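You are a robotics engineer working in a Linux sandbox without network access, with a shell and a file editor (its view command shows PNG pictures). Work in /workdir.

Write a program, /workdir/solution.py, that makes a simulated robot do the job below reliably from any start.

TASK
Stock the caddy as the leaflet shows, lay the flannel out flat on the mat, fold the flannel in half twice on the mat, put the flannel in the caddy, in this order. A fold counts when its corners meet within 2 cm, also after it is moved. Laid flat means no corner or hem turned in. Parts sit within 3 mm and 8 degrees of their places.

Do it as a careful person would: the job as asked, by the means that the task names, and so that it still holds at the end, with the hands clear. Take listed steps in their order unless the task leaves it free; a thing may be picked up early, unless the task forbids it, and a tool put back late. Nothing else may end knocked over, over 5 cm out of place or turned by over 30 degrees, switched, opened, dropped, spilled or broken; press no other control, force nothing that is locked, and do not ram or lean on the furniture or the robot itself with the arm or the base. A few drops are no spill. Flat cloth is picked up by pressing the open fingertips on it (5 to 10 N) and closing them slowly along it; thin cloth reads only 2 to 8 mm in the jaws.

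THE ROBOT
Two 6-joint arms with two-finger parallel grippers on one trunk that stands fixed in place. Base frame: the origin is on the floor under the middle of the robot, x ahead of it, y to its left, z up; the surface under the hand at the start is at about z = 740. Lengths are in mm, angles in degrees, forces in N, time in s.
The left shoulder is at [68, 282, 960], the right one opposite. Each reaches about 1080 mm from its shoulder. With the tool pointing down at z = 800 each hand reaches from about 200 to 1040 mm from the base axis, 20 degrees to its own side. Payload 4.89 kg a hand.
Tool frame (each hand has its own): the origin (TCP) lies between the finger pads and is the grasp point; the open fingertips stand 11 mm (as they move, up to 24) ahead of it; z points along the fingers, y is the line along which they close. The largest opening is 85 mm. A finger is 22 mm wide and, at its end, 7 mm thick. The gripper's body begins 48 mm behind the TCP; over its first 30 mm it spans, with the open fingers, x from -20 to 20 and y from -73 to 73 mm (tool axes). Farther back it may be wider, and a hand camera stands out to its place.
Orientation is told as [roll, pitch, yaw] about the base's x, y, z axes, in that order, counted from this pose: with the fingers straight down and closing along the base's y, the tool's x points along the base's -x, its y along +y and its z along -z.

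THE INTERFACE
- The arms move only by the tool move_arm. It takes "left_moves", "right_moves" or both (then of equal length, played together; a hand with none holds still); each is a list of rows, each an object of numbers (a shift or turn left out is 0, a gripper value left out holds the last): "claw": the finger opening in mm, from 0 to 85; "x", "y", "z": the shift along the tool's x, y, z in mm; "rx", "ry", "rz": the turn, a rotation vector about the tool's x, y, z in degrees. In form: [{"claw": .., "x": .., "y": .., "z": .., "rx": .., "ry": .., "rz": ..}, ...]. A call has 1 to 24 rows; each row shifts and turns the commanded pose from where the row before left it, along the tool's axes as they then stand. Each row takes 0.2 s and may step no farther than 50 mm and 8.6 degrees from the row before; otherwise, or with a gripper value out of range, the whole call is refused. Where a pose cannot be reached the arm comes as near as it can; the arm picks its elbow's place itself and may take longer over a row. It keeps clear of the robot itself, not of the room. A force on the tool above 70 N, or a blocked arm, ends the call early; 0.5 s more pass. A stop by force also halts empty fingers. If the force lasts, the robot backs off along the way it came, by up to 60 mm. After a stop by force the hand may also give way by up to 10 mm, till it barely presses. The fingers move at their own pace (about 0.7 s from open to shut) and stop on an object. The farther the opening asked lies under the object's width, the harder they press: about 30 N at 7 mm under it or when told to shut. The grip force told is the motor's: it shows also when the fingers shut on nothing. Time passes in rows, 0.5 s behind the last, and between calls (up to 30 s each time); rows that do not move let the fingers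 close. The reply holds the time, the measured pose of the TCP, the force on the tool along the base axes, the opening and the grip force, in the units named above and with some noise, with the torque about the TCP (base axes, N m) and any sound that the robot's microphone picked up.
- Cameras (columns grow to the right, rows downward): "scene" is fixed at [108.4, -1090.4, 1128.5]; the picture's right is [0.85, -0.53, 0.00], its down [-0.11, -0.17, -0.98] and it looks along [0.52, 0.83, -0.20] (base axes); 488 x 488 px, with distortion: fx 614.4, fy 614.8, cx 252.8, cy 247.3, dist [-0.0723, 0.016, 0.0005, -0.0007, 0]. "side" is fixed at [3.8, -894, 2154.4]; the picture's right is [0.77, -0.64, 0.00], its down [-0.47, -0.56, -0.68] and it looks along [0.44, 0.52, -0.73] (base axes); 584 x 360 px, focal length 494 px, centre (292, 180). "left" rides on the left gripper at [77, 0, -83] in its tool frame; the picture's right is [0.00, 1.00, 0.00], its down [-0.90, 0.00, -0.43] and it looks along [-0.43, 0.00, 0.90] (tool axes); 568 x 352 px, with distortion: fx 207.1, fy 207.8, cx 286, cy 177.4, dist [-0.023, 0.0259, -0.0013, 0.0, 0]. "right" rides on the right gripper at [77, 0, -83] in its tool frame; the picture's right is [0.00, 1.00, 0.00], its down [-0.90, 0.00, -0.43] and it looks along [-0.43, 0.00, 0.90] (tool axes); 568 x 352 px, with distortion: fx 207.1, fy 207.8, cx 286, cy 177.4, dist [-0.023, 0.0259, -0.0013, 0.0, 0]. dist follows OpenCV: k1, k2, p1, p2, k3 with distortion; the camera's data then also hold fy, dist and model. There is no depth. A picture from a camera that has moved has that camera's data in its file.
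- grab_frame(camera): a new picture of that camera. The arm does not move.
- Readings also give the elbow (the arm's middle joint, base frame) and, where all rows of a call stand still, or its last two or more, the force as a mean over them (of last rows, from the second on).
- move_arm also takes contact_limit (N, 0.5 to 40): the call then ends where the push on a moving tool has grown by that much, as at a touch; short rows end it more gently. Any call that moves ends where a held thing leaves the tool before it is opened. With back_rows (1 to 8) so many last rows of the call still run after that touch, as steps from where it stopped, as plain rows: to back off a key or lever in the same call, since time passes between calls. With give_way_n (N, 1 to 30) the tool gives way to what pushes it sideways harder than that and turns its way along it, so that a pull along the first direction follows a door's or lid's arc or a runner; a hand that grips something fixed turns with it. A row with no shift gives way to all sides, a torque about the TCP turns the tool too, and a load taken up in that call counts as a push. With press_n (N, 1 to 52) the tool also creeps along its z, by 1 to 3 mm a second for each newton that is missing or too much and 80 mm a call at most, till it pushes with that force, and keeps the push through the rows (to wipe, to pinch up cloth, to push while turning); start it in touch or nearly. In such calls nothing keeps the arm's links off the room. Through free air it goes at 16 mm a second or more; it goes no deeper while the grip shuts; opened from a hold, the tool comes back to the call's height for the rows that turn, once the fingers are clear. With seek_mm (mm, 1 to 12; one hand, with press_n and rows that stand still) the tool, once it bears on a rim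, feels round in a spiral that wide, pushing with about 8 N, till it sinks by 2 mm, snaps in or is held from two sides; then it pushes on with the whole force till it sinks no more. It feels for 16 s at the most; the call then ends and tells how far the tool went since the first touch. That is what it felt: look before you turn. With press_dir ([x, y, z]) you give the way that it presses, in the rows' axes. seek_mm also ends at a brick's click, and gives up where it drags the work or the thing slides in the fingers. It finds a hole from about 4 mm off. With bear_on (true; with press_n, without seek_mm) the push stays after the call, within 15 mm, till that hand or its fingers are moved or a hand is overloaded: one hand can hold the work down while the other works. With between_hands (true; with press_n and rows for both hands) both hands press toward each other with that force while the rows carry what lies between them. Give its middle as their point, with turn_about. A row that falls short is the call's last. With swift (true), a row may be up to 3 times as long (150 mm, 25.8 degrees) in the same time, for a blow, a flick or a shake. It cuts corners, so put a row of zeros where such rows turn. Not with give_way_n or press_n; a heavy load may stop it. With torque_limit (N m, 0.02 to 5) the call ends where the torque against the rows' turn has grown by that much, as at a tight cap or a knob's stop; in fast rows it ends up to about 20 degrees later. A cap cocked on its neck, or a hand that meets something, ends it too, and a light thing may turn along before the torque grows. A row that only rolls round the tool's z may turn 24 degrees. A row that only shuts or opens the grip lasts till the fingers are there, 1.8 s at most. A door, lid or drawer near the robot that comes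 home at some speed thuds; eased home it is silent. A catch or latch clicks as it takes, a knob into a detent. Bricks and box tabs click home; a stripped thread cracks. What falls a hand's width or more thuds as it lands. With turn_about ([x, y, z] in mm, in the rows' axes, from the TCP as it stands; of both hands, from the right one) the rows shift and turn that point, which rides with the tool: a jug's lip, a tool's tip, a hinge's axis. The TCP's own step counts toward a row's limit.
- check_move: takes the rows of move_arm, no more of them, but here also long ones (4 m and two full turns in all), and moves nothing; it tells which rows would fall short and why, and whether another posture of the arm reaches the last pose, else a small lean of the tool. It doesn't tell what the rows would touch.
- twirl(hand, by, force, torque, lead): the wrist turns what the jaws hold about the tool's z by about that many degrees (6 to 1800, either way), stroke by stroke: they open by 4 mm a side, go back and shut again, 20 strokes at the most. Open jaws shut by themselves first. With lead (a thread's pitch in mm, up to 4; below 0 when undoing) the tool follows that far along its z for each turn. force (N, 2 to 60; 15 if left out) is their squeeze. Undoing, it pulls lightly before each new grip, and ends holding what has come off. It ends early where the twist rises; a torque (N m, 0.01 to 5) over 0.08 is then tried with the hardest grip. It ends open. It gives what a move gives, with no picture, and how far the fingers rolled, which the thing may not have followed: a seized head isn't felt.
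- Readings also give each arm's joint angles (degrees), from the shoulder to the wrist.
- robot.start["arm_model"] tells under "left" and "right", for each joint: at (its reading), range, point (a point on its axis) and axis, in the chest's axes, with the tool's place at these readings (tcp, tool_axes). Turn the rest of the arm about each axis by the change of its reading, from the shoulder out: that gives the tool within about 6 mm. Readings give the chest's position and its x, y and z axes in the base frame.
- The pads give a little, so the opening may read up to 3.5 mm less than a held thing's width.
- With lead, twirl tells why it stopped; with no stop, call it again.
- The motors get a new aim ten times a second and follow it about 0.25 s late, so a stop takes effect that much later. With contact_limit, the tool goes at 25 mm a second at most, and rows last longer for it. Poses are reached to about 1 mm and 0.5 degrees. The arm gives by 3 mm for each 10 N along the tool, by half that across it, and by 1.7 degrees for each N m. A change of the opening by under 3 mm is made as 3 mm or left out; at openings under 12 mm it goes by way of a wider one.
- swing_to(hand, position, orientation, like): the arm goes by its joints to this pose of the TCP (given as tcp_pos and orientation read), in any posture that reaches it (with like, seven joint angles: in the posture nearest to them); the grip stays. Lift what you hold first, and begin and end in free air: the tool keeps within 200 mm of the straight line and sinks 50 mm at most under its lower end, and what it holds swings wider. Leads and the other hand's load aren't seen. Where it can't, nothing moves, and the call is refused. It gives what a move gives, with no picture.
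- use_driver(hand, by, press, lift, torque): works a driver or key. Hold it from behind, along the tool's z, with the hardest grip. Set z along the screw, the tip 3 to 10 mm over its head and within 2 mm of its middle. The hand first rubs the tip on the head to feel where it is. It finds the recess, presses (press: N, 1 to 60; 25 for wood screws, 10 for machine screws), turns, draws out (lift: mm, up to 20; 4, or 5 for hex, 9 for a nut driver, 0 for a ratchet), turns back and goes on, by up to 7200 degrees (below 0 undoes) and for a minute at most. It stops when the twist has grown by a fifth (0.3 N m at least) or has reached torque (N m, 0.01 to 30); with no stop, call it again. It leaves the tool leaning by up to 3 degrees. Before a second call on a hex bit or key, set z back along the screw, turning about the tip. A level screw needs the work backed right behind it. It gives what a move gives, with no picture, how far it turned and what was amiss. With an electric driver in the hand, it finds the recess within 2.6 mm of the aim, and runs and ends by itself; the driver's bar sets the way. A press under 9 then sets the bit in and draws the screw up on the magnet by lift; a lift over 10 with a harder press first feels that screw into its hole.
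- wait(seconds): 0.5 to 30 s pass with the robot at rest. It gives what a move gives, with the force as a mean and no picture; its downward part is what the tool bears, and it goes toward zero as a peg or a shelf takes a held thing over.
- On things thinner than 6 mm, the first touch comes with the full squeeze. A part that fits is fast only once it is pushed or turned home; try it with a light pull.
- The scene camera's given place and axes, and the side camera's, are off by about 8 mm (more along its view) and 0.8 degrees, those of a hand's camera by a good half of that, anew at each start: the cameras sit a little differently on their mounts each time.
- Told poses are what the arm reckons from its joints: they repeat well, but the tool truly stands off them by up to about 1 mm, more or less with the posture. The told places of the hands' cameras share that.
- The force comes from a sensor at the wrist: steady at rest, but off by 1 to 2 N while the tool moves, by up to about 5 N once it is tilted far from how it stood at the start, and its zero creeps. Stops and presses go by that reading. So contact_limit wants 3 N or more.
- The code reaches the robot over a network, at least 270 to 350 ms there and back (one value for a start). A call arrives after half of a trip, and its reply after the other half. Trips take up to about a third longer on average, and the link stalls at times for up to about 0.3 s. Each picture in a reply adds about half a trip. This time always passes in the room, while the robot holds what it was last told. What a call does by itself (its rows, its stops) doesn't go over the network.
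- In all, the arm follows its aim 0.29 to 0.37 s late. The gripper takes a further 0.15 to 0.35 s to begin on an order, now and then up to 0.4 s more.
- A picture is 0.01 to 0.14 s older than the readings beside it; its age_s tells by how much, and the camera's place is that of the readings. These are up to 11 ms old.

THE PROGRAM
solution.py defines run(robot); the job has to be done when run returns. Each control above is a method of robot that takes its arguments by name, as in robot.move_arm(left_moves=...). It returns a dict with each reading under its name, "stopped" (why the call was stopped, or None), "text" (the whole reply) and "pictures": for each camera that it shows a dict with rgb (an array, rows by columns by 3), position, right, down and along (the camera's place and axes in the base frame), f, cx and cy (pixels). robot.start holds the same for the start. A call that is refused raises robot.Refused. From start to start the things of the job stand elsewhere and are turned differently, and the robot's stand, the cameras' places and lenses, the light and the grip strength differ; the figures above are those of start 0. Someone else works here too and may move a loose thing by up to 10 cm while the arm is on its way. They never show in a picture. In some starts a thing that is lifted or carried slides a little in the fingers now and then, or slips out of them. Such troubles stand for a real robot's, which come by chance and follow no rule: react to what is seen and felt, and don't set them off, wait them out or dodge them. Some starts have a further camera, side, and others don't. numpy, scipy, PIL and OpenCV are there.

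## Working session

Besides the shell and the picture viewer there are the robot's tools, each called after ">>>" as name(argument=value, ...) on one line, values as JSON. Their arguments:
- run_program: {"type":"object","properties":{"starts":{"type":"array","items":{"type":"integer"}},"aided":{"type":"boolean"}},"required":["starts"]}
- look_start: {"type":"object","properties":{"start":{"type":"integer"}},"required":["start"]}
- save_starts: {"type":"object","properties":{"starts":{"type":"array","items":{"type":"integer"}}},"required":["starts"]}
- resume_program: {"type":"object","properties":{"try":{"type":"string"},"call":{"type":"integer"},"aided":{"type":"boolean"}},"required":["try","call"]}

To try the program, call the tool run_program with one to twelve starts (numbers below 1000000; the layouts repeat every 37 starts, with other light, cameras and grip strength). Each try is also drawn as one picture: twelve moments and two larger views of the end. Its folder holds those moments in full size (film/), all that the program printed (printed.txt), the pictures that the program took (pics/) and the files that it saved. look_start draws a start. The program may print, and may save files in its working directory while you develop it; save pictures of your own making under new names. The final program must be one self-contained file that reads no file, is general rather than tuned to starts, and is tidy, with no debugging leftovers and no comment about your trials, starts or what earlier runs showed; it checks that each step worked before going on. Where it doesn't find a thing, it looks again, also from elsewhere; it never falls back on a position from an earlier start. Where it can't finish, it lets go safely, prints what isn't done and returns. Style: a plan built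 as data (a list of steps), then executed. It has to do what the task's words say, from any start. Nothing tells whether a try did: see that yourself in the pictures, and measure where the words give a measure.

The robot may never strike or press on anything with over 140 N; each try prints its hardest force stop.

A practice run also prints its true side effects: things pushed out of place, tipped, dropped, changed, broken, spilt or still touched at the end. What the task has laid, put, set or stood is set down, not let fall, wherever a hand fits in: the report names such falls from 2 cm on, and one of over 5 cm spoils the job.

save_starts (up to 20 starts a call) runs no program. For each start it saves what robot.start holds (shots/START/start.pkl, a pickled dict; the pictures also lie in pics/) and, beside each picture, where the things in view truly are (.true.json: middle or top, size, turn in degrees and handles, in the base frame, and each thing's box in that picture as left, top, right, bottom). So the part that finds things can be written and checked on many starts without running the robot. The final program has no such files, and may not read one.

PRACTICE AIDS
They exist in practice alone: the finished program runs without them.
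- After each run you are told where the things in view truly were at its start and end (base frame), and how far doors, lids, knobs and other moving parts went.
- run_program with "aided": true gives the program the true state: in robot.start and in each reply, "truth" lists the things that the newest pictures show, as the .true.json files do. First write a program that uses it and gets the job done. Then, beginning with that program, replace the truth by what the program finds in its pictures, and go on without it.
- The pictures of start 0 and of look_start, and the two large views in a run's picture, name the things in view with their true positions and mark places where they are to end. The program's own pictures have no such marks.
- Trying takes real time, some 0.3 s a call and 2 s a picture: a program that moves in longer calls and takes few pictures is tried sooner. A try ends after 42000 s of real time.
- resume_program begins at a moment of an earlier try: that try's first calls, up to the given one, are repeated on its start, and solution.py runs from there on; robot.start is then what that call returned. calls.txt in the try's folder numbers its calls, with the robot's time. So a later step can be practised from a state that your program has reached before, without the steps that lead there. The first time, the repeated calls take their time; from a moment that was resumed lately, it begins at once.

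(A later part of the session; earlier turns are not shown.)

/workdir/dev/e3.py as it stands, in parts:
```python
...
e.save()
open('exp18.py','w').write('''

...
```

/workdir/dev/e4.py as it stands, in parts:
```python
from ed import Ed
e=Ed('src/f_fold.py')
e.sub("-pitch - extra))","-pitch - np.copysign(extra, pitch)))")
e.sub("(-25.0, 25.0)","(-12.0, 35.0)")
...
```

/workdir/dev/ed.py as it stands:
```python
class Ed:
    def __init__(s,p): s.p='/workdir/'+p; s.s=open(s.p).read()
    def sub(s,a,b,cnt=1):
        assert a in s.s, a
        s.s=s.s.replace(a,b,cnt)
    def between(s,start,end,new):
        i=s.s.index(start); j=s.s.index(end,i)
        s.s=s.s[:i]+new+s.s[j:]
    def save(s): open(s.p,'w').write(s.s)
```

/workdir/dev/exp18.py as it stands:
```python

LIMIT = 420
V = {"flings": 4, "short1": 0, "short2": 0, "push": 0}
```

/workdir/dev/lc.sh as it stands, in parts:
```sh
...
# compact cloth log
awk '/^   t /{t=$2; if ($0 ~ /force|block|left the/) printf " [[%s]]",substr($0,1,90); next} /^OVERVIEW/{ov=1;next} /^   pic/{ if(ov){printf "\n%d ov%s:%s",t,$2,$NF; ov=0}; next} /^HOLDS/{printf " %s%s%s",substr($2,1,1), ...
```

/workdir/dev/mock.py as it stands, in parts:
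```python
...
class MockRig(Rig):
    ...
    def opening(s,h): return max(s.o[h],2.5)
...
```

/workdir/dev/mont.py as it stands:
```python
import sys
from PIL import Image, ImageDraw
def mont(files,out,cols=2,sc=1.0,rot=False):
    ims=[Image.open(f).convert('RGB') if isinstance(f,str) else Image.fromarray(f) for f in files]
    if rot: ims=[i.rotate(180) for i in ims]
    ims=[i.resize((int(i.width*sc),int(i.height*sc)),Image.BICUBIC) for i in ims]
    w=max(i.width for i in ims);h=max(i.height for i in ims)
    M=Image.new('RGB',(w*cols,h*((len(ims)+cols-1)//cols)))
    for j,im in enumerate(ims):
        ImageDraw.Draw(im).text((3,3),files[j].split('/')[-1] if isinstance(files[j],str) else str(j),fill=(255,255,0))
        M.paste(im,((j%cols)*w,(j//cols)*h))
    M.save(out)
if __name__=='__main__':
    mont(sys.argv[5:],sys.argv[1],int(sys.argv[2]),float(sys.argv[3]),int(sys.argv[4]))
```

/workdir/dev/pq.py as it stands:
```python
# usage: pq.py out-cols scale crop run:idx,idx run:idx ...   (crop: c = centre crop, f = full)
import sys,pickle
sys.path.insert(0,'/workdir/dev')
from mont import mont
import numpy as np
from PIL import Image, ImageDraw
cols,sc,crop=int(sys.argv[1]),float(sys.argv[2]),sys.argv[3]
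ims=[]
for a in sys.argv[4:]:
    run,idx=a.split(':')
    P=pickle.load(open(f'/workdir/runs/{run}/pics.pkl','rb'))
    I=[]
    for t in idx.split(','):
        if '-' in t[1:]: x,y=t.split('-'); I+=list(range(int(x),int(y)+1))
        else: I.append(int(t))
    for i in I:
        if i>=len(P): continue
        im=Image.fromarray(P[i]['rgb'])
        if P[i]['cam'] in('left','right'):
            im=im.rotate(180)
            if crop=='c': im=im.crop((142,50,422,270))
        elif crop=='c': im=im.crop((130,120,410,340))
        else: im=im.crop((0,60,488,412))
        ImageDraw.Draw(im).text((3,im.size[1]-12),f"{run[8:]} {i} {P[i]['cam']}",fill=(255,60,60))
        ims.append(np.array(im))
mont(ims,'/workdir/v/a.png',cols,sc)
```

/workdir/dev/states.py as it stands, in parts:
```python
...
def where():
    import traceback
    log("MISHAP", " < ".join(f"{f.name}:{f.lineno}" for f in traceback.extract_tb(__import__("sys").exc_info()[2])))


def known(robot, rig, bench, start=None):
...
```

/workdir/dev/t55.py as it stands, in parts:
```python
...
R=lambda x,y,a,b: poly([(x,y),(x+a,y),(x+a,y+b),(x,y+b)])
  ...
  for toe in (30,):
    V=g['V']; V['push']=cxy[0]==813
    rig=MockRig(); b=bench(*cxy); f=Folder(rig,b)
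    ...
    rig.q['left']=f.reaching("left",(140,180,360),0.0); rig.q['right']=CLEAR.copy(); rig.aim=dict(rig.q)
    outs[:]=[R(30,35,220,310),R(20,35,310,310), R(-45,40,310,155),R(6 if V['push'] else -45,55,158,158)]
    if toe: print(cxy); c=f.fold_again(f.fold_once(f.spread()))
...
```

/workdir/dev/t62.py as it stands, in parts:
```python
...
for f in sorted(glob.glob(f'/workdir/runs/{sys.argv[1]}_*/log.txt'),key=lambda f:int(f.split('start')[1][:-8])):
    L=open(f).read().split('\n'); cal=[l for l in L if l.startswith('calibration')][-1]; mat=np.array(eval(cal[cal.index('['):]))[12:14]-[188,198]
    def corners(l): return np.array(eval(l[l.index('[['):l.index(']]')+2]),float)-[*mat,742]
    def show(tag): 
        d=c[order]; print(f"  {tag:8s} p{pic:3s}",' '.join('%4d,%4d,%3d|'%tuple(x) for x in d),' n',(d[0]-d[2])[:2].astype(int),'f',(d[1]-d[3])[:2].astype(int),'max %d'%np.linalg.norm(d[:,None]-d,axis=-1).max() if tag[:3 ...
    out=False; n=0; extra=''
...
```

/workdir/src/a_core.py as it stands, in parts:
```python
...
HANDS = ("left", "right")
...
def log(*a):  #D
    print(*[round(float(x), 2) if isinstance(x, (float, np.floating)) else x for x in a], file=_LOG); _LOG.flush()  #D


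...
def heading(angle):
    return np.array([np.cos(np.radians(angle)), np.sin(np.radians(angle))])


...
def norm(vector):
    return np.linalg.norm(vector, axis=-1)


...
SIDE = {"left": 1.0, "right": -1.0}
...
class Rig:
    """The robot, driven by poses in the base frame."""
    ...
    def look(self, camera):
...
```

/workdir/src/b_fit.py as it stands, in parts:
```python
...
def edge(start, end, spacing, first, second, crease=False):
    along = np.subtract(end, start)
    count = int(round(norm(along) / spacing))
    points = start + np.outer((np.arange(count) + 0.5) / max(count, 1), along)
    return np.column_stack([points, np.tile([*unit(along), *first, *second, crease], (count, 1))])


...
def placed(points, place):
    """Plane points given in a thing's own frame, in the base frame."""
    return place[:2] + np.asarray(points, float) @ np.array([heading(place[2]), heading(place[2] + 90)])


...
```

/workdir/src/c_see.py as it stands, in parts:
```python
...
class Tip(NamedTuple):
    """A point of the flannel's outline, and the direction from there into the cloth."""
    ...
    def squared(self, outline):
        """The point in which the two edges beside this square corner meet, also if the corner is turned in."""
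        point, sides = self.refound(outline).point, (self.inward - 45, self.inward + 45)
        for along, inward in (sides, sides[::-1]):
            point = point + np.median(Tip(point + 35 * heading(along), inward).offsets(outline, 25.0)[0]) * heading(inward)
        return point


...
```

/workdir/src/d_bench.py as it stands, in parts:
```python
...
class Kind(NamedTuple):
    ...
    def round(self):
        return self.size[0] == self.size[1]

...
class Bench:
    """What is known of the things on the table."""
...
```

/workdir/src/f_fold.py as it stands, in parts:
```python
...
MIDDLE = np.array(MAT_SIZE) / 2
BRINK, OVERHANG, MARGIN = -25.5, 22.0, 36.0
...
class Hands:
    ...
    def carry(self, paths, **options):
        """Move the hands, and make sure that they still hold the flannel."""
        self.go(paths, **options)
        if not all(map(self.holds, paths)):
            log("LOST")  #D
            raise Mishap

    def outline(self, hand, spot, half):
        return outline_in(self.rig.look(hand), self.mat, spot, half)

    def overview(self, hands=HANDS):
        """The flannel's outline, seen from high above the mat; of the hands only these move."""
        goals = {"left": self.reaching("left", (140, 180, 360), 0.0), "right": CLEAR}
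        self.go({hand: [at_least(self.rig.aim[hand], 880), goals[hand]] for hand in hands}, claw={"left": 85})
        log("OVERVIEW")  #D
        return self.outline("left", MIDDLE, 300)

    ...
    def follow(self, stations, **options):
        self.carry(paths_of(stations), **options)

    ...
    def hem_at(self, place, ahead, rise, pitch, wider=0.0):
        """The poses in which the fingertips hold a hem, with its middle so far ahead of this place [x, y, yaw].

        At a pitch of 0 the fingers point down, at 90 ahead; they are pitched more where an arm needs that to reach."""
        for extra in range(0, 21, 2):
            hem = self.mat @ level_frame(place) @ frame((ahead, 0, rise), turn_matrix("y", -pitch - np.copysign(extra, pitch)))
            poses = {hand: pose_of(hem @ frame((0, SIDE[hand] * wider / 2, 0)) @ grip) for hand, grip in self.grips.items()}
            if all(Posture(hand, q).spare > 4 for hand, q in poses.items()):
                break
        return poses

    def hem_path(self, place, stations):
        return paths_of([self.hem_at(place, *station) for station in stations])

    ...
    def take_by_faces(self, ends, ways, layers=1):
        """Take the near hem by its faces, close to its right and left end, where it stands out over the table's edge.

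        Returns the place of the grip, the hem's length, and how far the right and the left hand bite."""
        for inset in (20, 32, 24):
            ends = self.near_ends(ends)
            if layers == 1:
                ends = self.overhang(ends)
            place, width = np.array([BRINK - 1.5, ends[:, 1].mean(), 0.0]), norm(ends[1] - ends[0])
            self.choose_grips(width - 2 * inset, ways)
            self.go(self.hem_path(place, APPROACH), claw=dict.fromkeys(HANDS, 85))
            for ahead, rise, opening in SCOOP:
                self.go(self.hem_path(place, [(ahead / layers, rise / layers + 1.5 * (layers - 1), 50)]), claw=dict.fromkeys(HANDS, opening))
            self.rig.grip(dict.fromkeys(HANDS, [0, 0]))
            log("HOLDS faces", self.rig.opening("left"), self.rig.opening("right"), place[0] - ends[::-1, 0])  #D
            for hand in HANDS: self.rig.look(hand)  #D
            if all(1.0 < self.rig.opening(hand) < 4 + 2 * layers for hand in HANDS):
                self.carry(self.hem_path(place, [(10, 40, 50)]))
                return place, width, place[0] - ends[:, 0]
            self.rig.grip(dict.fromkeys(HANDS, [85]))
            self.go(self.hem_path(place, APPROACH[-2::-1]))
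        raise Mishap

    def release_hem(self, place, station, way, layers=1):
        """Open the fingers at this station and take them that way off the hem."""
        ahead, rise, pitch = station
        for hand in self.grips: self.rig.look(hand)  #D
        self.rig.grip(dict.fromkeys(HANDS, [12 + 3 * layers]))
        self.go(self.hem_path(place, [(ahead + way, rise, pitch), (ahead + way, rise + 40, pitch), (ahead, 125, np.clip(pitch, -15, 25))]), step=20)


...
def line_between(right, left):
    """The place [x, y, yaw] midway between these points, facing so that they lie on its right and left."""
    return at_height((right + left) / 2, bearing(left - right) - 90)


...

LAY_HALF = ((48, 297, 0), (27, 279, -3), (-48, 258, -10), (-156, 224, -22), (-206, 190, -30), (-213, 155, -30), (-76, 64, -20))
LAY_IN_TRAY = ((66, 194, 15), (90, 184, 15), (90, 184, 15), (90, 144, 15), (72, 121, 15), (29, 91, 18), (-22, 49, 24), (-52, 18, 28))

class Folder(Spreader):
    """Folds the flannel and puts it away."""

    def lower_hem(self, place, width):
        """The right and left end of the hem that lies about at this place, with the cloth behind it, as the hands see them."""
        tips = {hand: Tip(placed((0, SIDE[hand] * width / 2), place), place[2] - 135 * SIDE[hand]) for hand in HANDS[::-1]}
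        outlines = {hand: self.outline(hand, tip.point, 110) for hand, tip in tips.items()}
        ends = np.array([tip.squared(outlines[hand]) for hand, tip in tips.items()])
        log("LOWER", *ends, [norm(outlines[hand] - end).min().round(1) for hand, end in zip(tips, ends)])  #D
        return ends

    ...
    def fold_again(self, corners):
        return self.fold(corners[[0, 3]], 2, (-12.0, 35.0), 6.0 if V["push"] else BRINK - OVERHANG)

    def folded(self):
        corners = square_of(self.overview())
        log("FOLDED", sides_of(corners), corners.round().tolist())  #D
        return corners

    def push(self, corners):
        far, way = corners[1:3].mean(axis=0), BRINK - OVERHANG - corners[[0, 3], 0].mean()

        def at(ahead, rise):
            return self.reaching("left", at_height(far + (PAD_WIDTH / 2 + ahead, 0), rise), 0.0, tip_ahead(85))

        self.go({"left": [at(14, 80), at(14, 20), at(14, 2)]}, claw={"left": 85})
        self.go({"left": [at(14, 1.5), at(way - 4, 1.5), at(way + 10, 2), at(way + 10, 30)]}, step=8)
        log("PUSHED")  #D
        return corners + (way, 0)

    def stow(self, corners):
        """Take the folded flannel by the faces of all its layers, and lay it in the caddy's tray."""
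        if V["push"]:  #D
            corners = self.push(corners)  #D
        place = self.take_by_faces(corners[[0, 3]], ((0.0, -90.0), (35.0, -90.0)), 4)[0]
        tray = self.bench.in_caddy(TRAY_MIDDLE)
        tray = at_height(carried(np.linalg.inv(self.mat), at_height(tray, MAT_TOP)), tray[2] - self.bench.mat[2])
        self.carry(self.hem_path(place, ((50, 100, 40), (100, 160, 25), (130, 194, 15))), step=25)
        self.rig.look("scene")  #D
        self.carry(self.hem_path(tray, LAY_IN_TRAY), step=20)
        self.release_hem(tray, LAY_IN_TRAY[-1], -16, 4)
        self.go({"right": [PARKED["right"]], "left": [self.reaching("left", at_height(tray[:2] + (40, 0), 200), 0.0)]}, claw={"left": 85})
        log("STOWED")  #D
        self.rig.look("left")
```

```bash
cd /workdir/dev; cat > e5.py <<'E'
from ed import Ed
e=Ed('src/f_fold.py')
e.sub("-pitch - np.copysign(extra, pitch)))","-pitch - extra))")
e.sub("for extra in range(0, 21, 2):","for extra in sorted(range(-20, 21, 2), key=abs) + [0]:")
e.sub("they are pitched more where an arm needs that to reach","they are pitched otherwise where an arm needs that to reach")
e.sub("(-52, 18, 28))","(-50, 18, 27))")
e.save()
open('exp18.py','w').write('''

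LIMIT = 420
V = {"flings": 4, "short1": 0, "short2": 0, "push": 0}
POINTS = {281.0: (8, 1), 301.3: (15, 0), 313.2: (18, 1), 337.0: (1, 0)}


def run(robot):
    rig, bench = Rig(robot), Bench()
    folder = Folder(rig, bench)
    try:
        start, V["push"] = POINTS[min(POINTS, key=lambda t: abs(t - robot.start["t"]))]
        known(robot, rig, bench, start)
        log("VARIANT", V)
        folder.stow(folder.fold_again(folder.folded()))
    except (Mishap, Failed, robot.Refused):
        where()
        log(__import__("sys").exc_info()[1])
        rig.look("scene")
    finally:
        pickle.dump(_PICS, open("pics.pkl", "wb"))
''')
E
python e5.py; python t55.py exp18.py | grep -v release_hem; cd ..; dev/build.sh src/a_core.py src/b_fit.py src/d_bench.py src/c_see.py src/e_stock.py src/f_fold.py dev/states.py dev/exp18.py
```

```text
(813, -40)
   t 219
(813, 60)
   t 221
(763, -140)
   t 211
(763, 60)
   take_by_faces<fold<fold_again gap 51 spare 13 roll 71 reg 0.84 lean 58 rows 28 caddy 43 low 1 bend 242 body 201
   take_by_faces<stow gap 38 spare 20 roll 126 reg 0.96 lean 58 rows 31 caddy 63 low 4 bend 248 body 206
   t 215
(813, -90)
   t 218
(763, -40)
   t 212
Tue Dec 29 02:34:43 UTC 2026
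```

>>> resume_program(try="043_start8", call=123, aided=true)

```text
start 8: the program ran to its end; ended at 490 s after 108 calls; force stops 0; side effects: none; picture: runs/044_start8/film.png
truly, at the start (base frame, mm): red compound stick middle [827.0, -92.0, 771.0], turned -80.0 degrees; green compound stick middle [737.0, -181.0, 771.0], turned -111.0 degrees; white compound stick middle [885.0, -123.0, 771.0], turned 94.0 degrees; felt drum middle [794.0, -160.0, 754.0], turned 139.0 degrees; felt drum middle [881.0, -254.0, 754.0], turned 50.0 degrees; polish pot middle [786.0, -233.0, 764.0], turned -90.0 degrees; flannel middle [879.0, 391.0, 764.0], its own corners [[884.0, 495.0, 754.0], [864.0, 398.0, 743.0], [881.0, 261.0, 743.0], [936.0, 411.0, 743.0]], 18% lying open; mat top [833.0, 405.0, 742.0], turned -90.0 degrees; caddy top [781.0, 60.0, 746.0], turned -90.0 degrees; polishing caddy middle [813.0, 60.0, 764.0], turned -90.0 degrees
truly, at the end (base frame, mm): red compound stick middle [827.0, -92.0, 771.0], turned -80.0 degrees; green compound stick middle [737.0, -181.0, 771.0], turned -111.0 degrees; white compound stick middle [885.0, -123.0, 771.0], turned 94.0 degrees; felt drum middle [794.0, -160.0, 754.0], turned 139.0 degrees; felt drum middle [881.0, -254.0, 754.0], turned 50.0 degrees; polish pot middle [786.0, -233.0, 764.0], turned -90.0 degrees; flannel middle [718.0, 346.0, 752.0], its own corners [[646.0, 285.0, 758.0], [650.0, 278.0, 743.0], [642.0, 283.0, 744.0], [658.0, 271.0, 761.0]], 22% lying open; mat top [833.0, 405.0, 742.0], turned -90.0 degrees; caddy top [781.0, 60.0, 746.0], turned -90.0 degrees; polishing caddy middle [813.0, 60.0, 764.0], turned -90.0 degrees
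```

>>> resume_program(try="043_start15", call=128, aided=true)

```text
start 15: the program ran to its end; ended at 412 s after 58 calls; force stops 0; side effects: none; picture: runs/045_start15/film.png
truly, at the start (base frame, mm): red compound stick middle [814.0, -165.0, 771.0], turned 153.0 degrees; green compound stick middle [1021.0, -131.0, 771.0], turned -4.0 degrees; white compound stick middle [1009.0, -59.0, 771.0], turned 36.0 degrees; felt drum middle [827.0, -92.0, 754.0], turned -61.0 degrees; felt drum middle [858.0, -247.0, 754.0], turned 47.0 degrees; polish pot middle [734.0, -122.0, 764.0], turned 22.0 degrees; flannel middle [831.0, 416.0, 765.0], its own corners [[840.0, 521.0, 755.0], [807.0, 426.0, 743.0], [813.0, 313.0, 743.0], [891.0, 420.0, 746.0]], 17% lying open; mat top [833.0, 405.0, 742.0], turned -90.0 degrees; caddy top [781.0, 60.0, 746.0], turned -90.0 degrees; polishing caddy middle [813.0, 60.0, 764.0], turned -90.0 degrees
truly, at the end (base frame, mm): red compound stick middle [814.0, -165.0, 771.0], turned 153.0 degrees; green compound stick middle [1021.0, -131.0, 771.0], turned -4.0 degrees; white compound stick middle [1009.0, -59.0, 771.0], turned 36.0 degrees; felt drum middle [827.0, -92.0, 754.0], turned -61.0 degrees; felt drum middle [858.0, -247.0, 754.0], turned 47.0 degrees; polish pot middle [734.0, -122.0, 764.0], turned 22.0 degrees; flannel middle [789.0, 63.0, 753.0], its own corners [[708.0, -15.0, 750.0], [792.0, 93.0, 750.0], [708.0, -10.0, 752.0], [710.0, -18.0, 751.0]], 26% lying open; mat top [833.0, 405.0, 742.0], turned -90.0 degrees; caddy top [781.0, 60.0, 746.0], turned -90.0 degrees; polishing caddy middle [813.0, 60.0, 764.0], turned -90.0 degrees; caddy leaflet middle [1170.0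, 32.0, 873.0], turned -86.0 degrees
```

```bash
cd /workdir; ls -la --time-style=full-iso runs/044_start8/log.txt runs/045_start15/log.txt | cut -c30-; cat > dev/lp.py <<'E'
# compact log with corners in mat coordinates: lp.py RUN [from-pic]
import sys,numpy as np
L=open(f'/workdir/runs/{sys.argv[1]}/log.txt').read().split('\n'); cal=[l for l in L if l.startswith('calibration')][-1]; mat=np.array(eval(cal[cal.index('['):]))[12:14]-[188,198]
on=len(sys.argv)<3; last=None
for l in L:
    if l.startswith('   pic'):
        on=on or int(l.split()[1])>=int(sys.argv[2])
        if len(sys.argv)>3 and int(l.split()[1])>int(sys.argv[3]): break
        if on and '[[' in l:
            c=np.array(eval(l[l.index('[['):l.index(']]')+2]),float)-[*mat,742]
            if last is None or np.abs(c-last).max()>1.5: print(' p%s%s'%(l.split()[1],l.split()[2][0]),' '.join('%4d,%4d,%3d|'%tuple(x) for x in c),l[l.index(']]')+2:])
            last=c
    elif on and l and not l.startswith(('   t ','OVERVIEW','calib')): print(l.replace('np.float64','')[:130])
E
python dev/lp.py 044_start8; python dev/lp.py 045_start15
```

```text
4 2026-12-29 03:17:56.282545412 +0000 runs/044_start8/log.txt
8 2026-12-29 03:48:02.650621602 +0000 runs/045_start15/log.txt
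VARIANT {'flings': 4, 'short1': 0, 'short2': 0, 'push': 1}
 p0l  -51,  50, -6|  264,  38,  1|  263,  43,  6|  -49,  53, -4|  755.0 0.5
FOLDED [313.4 162.4 318.9 158.6] [[-47.0, 46.0], [266.0, 36.0], [273.0, 198.0], [-46.0, 205.0]]
ENDS [-55.7  49.2] [-55.7 202.2]
HOLDS faces 3.7 9.9 [28.7 28.7]
 p2l  -47,  54, 12|  264,  38,  1|  261,  40,  6|  -49,  55, 18|  760.0 0.51
 p4l  -49,  52,-13|  264,  38,  1|  261,  40,  6|  -52,  56, -9|  755.0 0.51
ENDS [-60.7  51.7] [-56.2 203.7]
HOLDS faces 2.3 8.7 [29.2 33.7]
 p5l  -50,  60, 12|  264,  38,  2|  257,  37,  6|  -50,  61, 14|  760.0 0.5
 p7l  -51,  54, -9|  264,  38,  1|  257,  37,  6|  -52,  59,-13|  755.0 0.51
ENDS [-62.4  53.7] [-57.4 203.7]
HOLDS faces 2.3 3.9 [30.4 35.4]
 p8l  -36,  51,  3|  261,  36,  1|  250,  31,  6|  -40,  61, 10|  761.0 0.49
 p10s    7, 115, 70|  -14,  70, -1|  -22,  75,  3|   17, 111, 79|  830.0 0.26
LOWER [-19.  70.] [141.1  64. ] [(5.7), (2.0)]
 p13s   26, 115, 70|    5,  71,  3|    0,  76,  9|   36, 110, 79|  831.0 0.25
LOWER [ 4. 71.] [162.1  68. ] [(3.6), (1.0)]
 p16l    8, 104, 25|    5,  71,  3|    0,  76,  9|   17,  98, 33|  784.0 0.25
 p18l    9,  78, 14|    5,  71,  2|    0,  76,  4|   16,  64, 20|  765.0 0.26
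FOLDED [161.1 162.  164.2 166.7] [[-1.0, 57.0], [160.0, 54.0], [174.0, 216.0], [10.0, 223.0]]
PUSHED
 p19l    1,  78, 16|    5,  71,  1|   -2,  76,  2|   13,  64, 19|  781.0 0.22
ENDS [ 1.5 58.3] [  7.5 227.3]
HOLDS faces 0.0 0.0 [-34.5 -28.5]
ENDS [ 1.5 57.8] [  9.5 226.8]
HOLDS faces 0.0 0.0 [-36.5 -28.5]
ENDS [ 1.5 58.3] [  9.5 227.3]
HOLDS faces 0.0 0.0 [-36.5 -28.5]
MISHAP run:1758 < stow:1713 < take_by_faces:1479
VARIANT {'flings': 4, 'short1': 0, 'short2': 0, 'push': 0}
 p0l  268,  51, 22|  262,  56, 17|  -43,  55,  1|  -45,  57,  1|  764.0 0.51
FOLDED [317.6 160.5 319.1 158. ] [[-46.0, 53.0], [272.0, 45.0], [277.0, 206.0], [-42.0, 211.0]]
ENDS [-48.9  54. ] [-50.9 206. ]
HOLDS faces 2.8 2.4 [23.9 21.9]
 p2l  266,  52, 22|  261,  57, 17|  -37,  55, 13|  -42,  58, 18|  764.0 0.5
 p4s  -54,  63,  1|  -32,  90,  1|  -40, 111, 77|  -38, 108, 81|  823.0 0.26
LOWER [-59.5  61. ] [104.5  54. ] [(3.6), (1.0)]
 p7s  -45,  68, 19|  -24,  96,  9|  -32, 112, 80|  -31, 110, 84|  826.0 0.26
LOWER [-46.8  63. ] [110.8  59. ] [(14.3), (1.0)]
 p10l  -45,  67, 16|  -24,  95,  7|  -40,  79, 35|  -39,  76, 38|  780.0 0.26
 p12l  -45,  66,  9|  -25,  94,  4|  -45,  70, 12|  -44,  62, 10|  756.0 0.26
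FOLDED [161.3 161.2 158.8 164.7] [[-49.0, 62.0], [112.0, 54.0], [121.0, 215.0], [-38.0, 227.0]]
ENDS [-42.1  58.6] [-41.1 222.6]
HOLDS faces 4.0 3.2 [14.1 15.1]
 p14l  -39,  65, 16|  -24,  94,  1|  -42,  70, 20|  -39,  62, 17|  762.0 0.26
 p16s   98,  64,213|   80, 200,102|   99,  69,217|   99,  62,213|  959.0 0.11
 p17l   76,-221, 34|  147,-112,  7|   76,-216, 39|   77,-223, 35|  781.0 0.25
STOWED
 p19l   63,-220,  8|  147,-112,  8|   63,-215, 10|   65,-223,  9|  764.0 0.26
```

```bash
cd /workdir/dev; python pq.py 4 1.2 c 045_start15:0,5,6,8,9,12,13,14,15,19 044_start8:1,3,14,15,18,19
```

```text
(no output)
```

View /workdir/v/a.png

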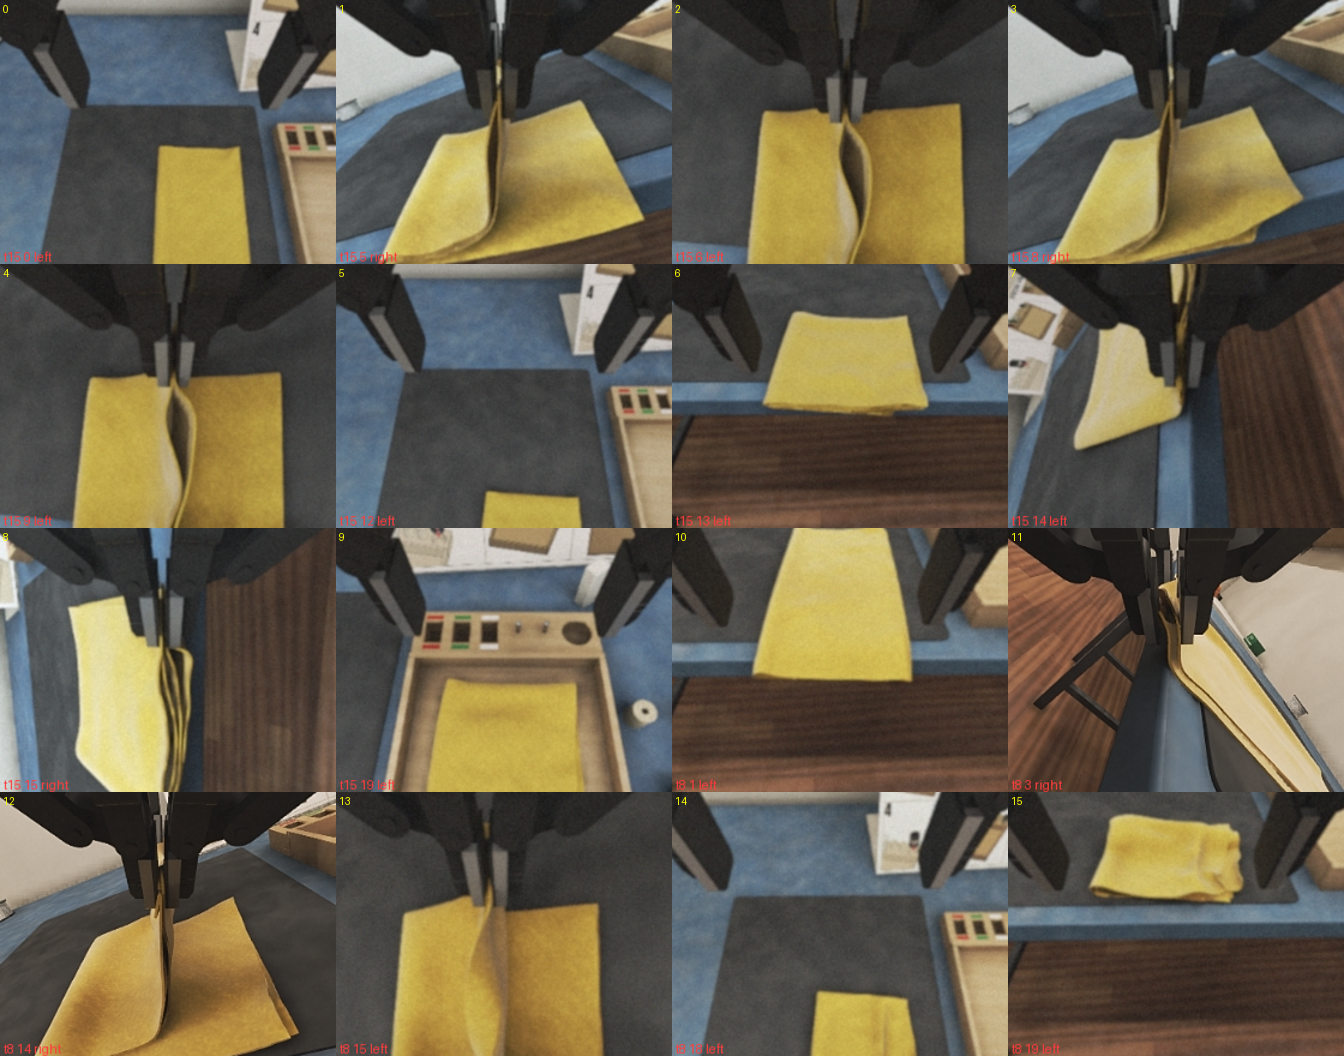

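```bash
cd /workdir/dev; cp ../src/f_fold.py f_fold_v10.txt; cat > e6.py <<'E'
from ed import Ed
e=Ed('src/f_fold.py')
e.between("LAY_HALF = ","LAY_IN_TRAY","""LAY_HALF = np.array([(63, 318, 0)] * 4 + [(63, 297, 0), (42, 279, -3), (-33, 258, -10), (-141, 224, -22), (-191, 190, -30), (-198, 155, -30), (-61, 64, -20)])
""")
e.sub("if all(1.0 < self.rig.opening(hand) < 4 + 2 * layers for hand in HANDS):","if all(1.0 < self.rig.opening(hand) < 7 * layers for hand in HANDS):")
e.between("    def lower_hem(","    def folded(",'''    def lower_hem(self, place, width, sense):
        """The right and left end of the hem that lies about at this place, as the hands see them."""
        tips = {hand: Tip(placed((0, SIDE[hand] * width / 2), place), place[2] - SIDE[hand] * (90 + 45 * sense)) for hand in HANDS[::-1]}
        outlines = {hand: self.outline(hand, tip.point, 110) for hand, tip in tips.items()}
        ends = np.array([tip.squared(outlines[hand]) for hand, tip in tips.items()])
        log("LOWER", *ends, [norm(outlines[hand] - end).min().round(1) for hand, end in zip(tips, ends)])  #D
        return ends

    def lay_double(self, place, width, bites, sense, layers):
        """Lay the hanging flannel's free hem at this place, and bring the held hem down on it, so that both reach over the table's edge.

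        The free hem points ahead if the sense is 1, and back if it is -1."""
        mirror = np.array([sense, 1, sense])
        for last in (False, False, True):
            self.carry(self.hem_path(place, LAY_HALF * mirror), step=25)
            self.rig.look("scene")  #D
            ends = self.lower_hem(place, width, sense)
            miss = BRINK - OVERHANG - ends[ends[:, 0] < MIDDLE[0], 0].mean()
            if abs(miss) < 6 or last:
                break
            self.carry(self.hem_path(place, [(-28, 183, -10) * mirror]))
            place = place + (0.85 * miss, 0, 0)
        goal = line_between(*ends - np.outer(bites + V["short%d" % layers], sense * heading(place[2])))
        stations = np.array([(-35, 36, -25), (0, 13 + 3 * layers, -27)]) * mirror
        self.carry(self.hem_path(goal, stations), step=15)
        self.release_hem(goal, stations[-1], 20 * sense, layers)
        return self.folded()

    def fold_once(self, ends):
        """Lift the flannel by its near hem, turn it a quarter, and lay it double."""
        start, width, bites = self.take_by_faces(ends, ((26.0, 90.0), (35.0, 90.0)))
        top, place = np.array([70.0, start[1], 0.0]), np.array([BRINK - OVERHANG + 7 + width / 2, 55.0, -90.0])
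        self.follow([self.hem_at(start, 55, 157, 40), self.hem_at(top, 0, 318, 20)]
                    + [self.hem_at(top + share * (place - top), 60 * share, 318, 20 * (1 - share)) for share in (0.25, 0.5, 0.75, 1.0)], step=30)
        return self.lay_double(place, width, bites, 1, 1)

    def fold_again(self, corners):
        """Lift the doubled flannel by its near end, draw its far end over the table's edge, and lay it double."""
        start, width, bites = self.take_by_faces(corners[[0, 3]], ((-22.0, 90.0), (30.0, 90.0)), 2)
        self.carry(self.hem_path(start, ((45, 157, 40), (45, 260, 20), (20, 318, 10))), step=25)
        return self.lay_double(np.array([BRINK - OVERHANG + V["draw"] + 22 - bites.mean(), start[1], 0.0]), width, bites, -1, 2)

''')
e.between("    def push(","    def stow(","")
e.sub('''        if V["push"]:  #D
            corners = self.push(corners)  #D
''','')
e.save()
s=open('exp18.py').read().replace('"push": 0}','"draw": 0}').replace('start, V["push"] =','start, _ =')
open('exp18.py','w').write(s)
s=open('t55.py').read()
s=s.replace("V['push']=cxy[0]==813","pass").replace("R(6 if V['push'] else -45,55,158,158)","R(-47,55,158,158)").replace("R(-45,40,310,155)","R(-49,52,310,158)")
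open('t55.py','w').write(s)
E
python e6.py; python t55.py exp18.py | grep -v "release_hem<stow"; python t55.py exp18.py -v | grep "fold_again" | head -8
```

```text
(813, -40)
   t 210
(813, 60)
   t 212
(763, -140)
   t 209
(763, 60)
   take_by_faces<fold_again gap 68 spare 16 roll 62 reg 0.69 lean 56 rows 28 caddy 50 low 1 bend 227 body 207
   take_by_faces<stow gap 38 spare 20 roll 126 reg 0.96 lean 58 rows 31 caddy 63 low 4 bend 248 body 206
   t 212
(813, -90)
   t 209
(763, -40)
   t 210
   near_ends<take_by_faces<fold_again gap 249 spare 83 roll 6 reg 1.00 lean 12 rows 9 caddy 138 low 114 bend 149 body 349
   take_by_faces<fold_again gap 68 spare 81 roll 77 reg 0.82 lean 56 rows 28 caddy 50 low 1 bend 233 body 269
   fold_again gap 68 spare 95 roll 77 reg 0.83 lean 54 rows 14 caddy 55 low 54 bend 218 body 289
   lay_double<fold_again gap 68 spare 122 roll 80 reg 0.89 lean 41 rows 36 caddy 35 low 15 bend 184 body 332
   release_hem<lay_double<fold_again gap 68 spare 111 roll 76 reg 0.88 lean 39 rows 8 caddy 41 low 14 bend 186 body 311
   overview<folded<lay_double<fold_again gap 68 spare 83 roll 76 reg 0.89 lean 38 rows 14 caddy 95 low 115 bend 168 body 339
   near_ends<take_by_faces<fold_again gap 348 spare 93 roll 8 reg 1.00 lean 12 rows 9 caddy 138 low 114 bend 150 body 319
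   take_by_faces<fold_again gap 68 spare 73 roll 65 reg 0.72 lean 56 rows 28 caddy 50 low 1 bend 222 body 264
```

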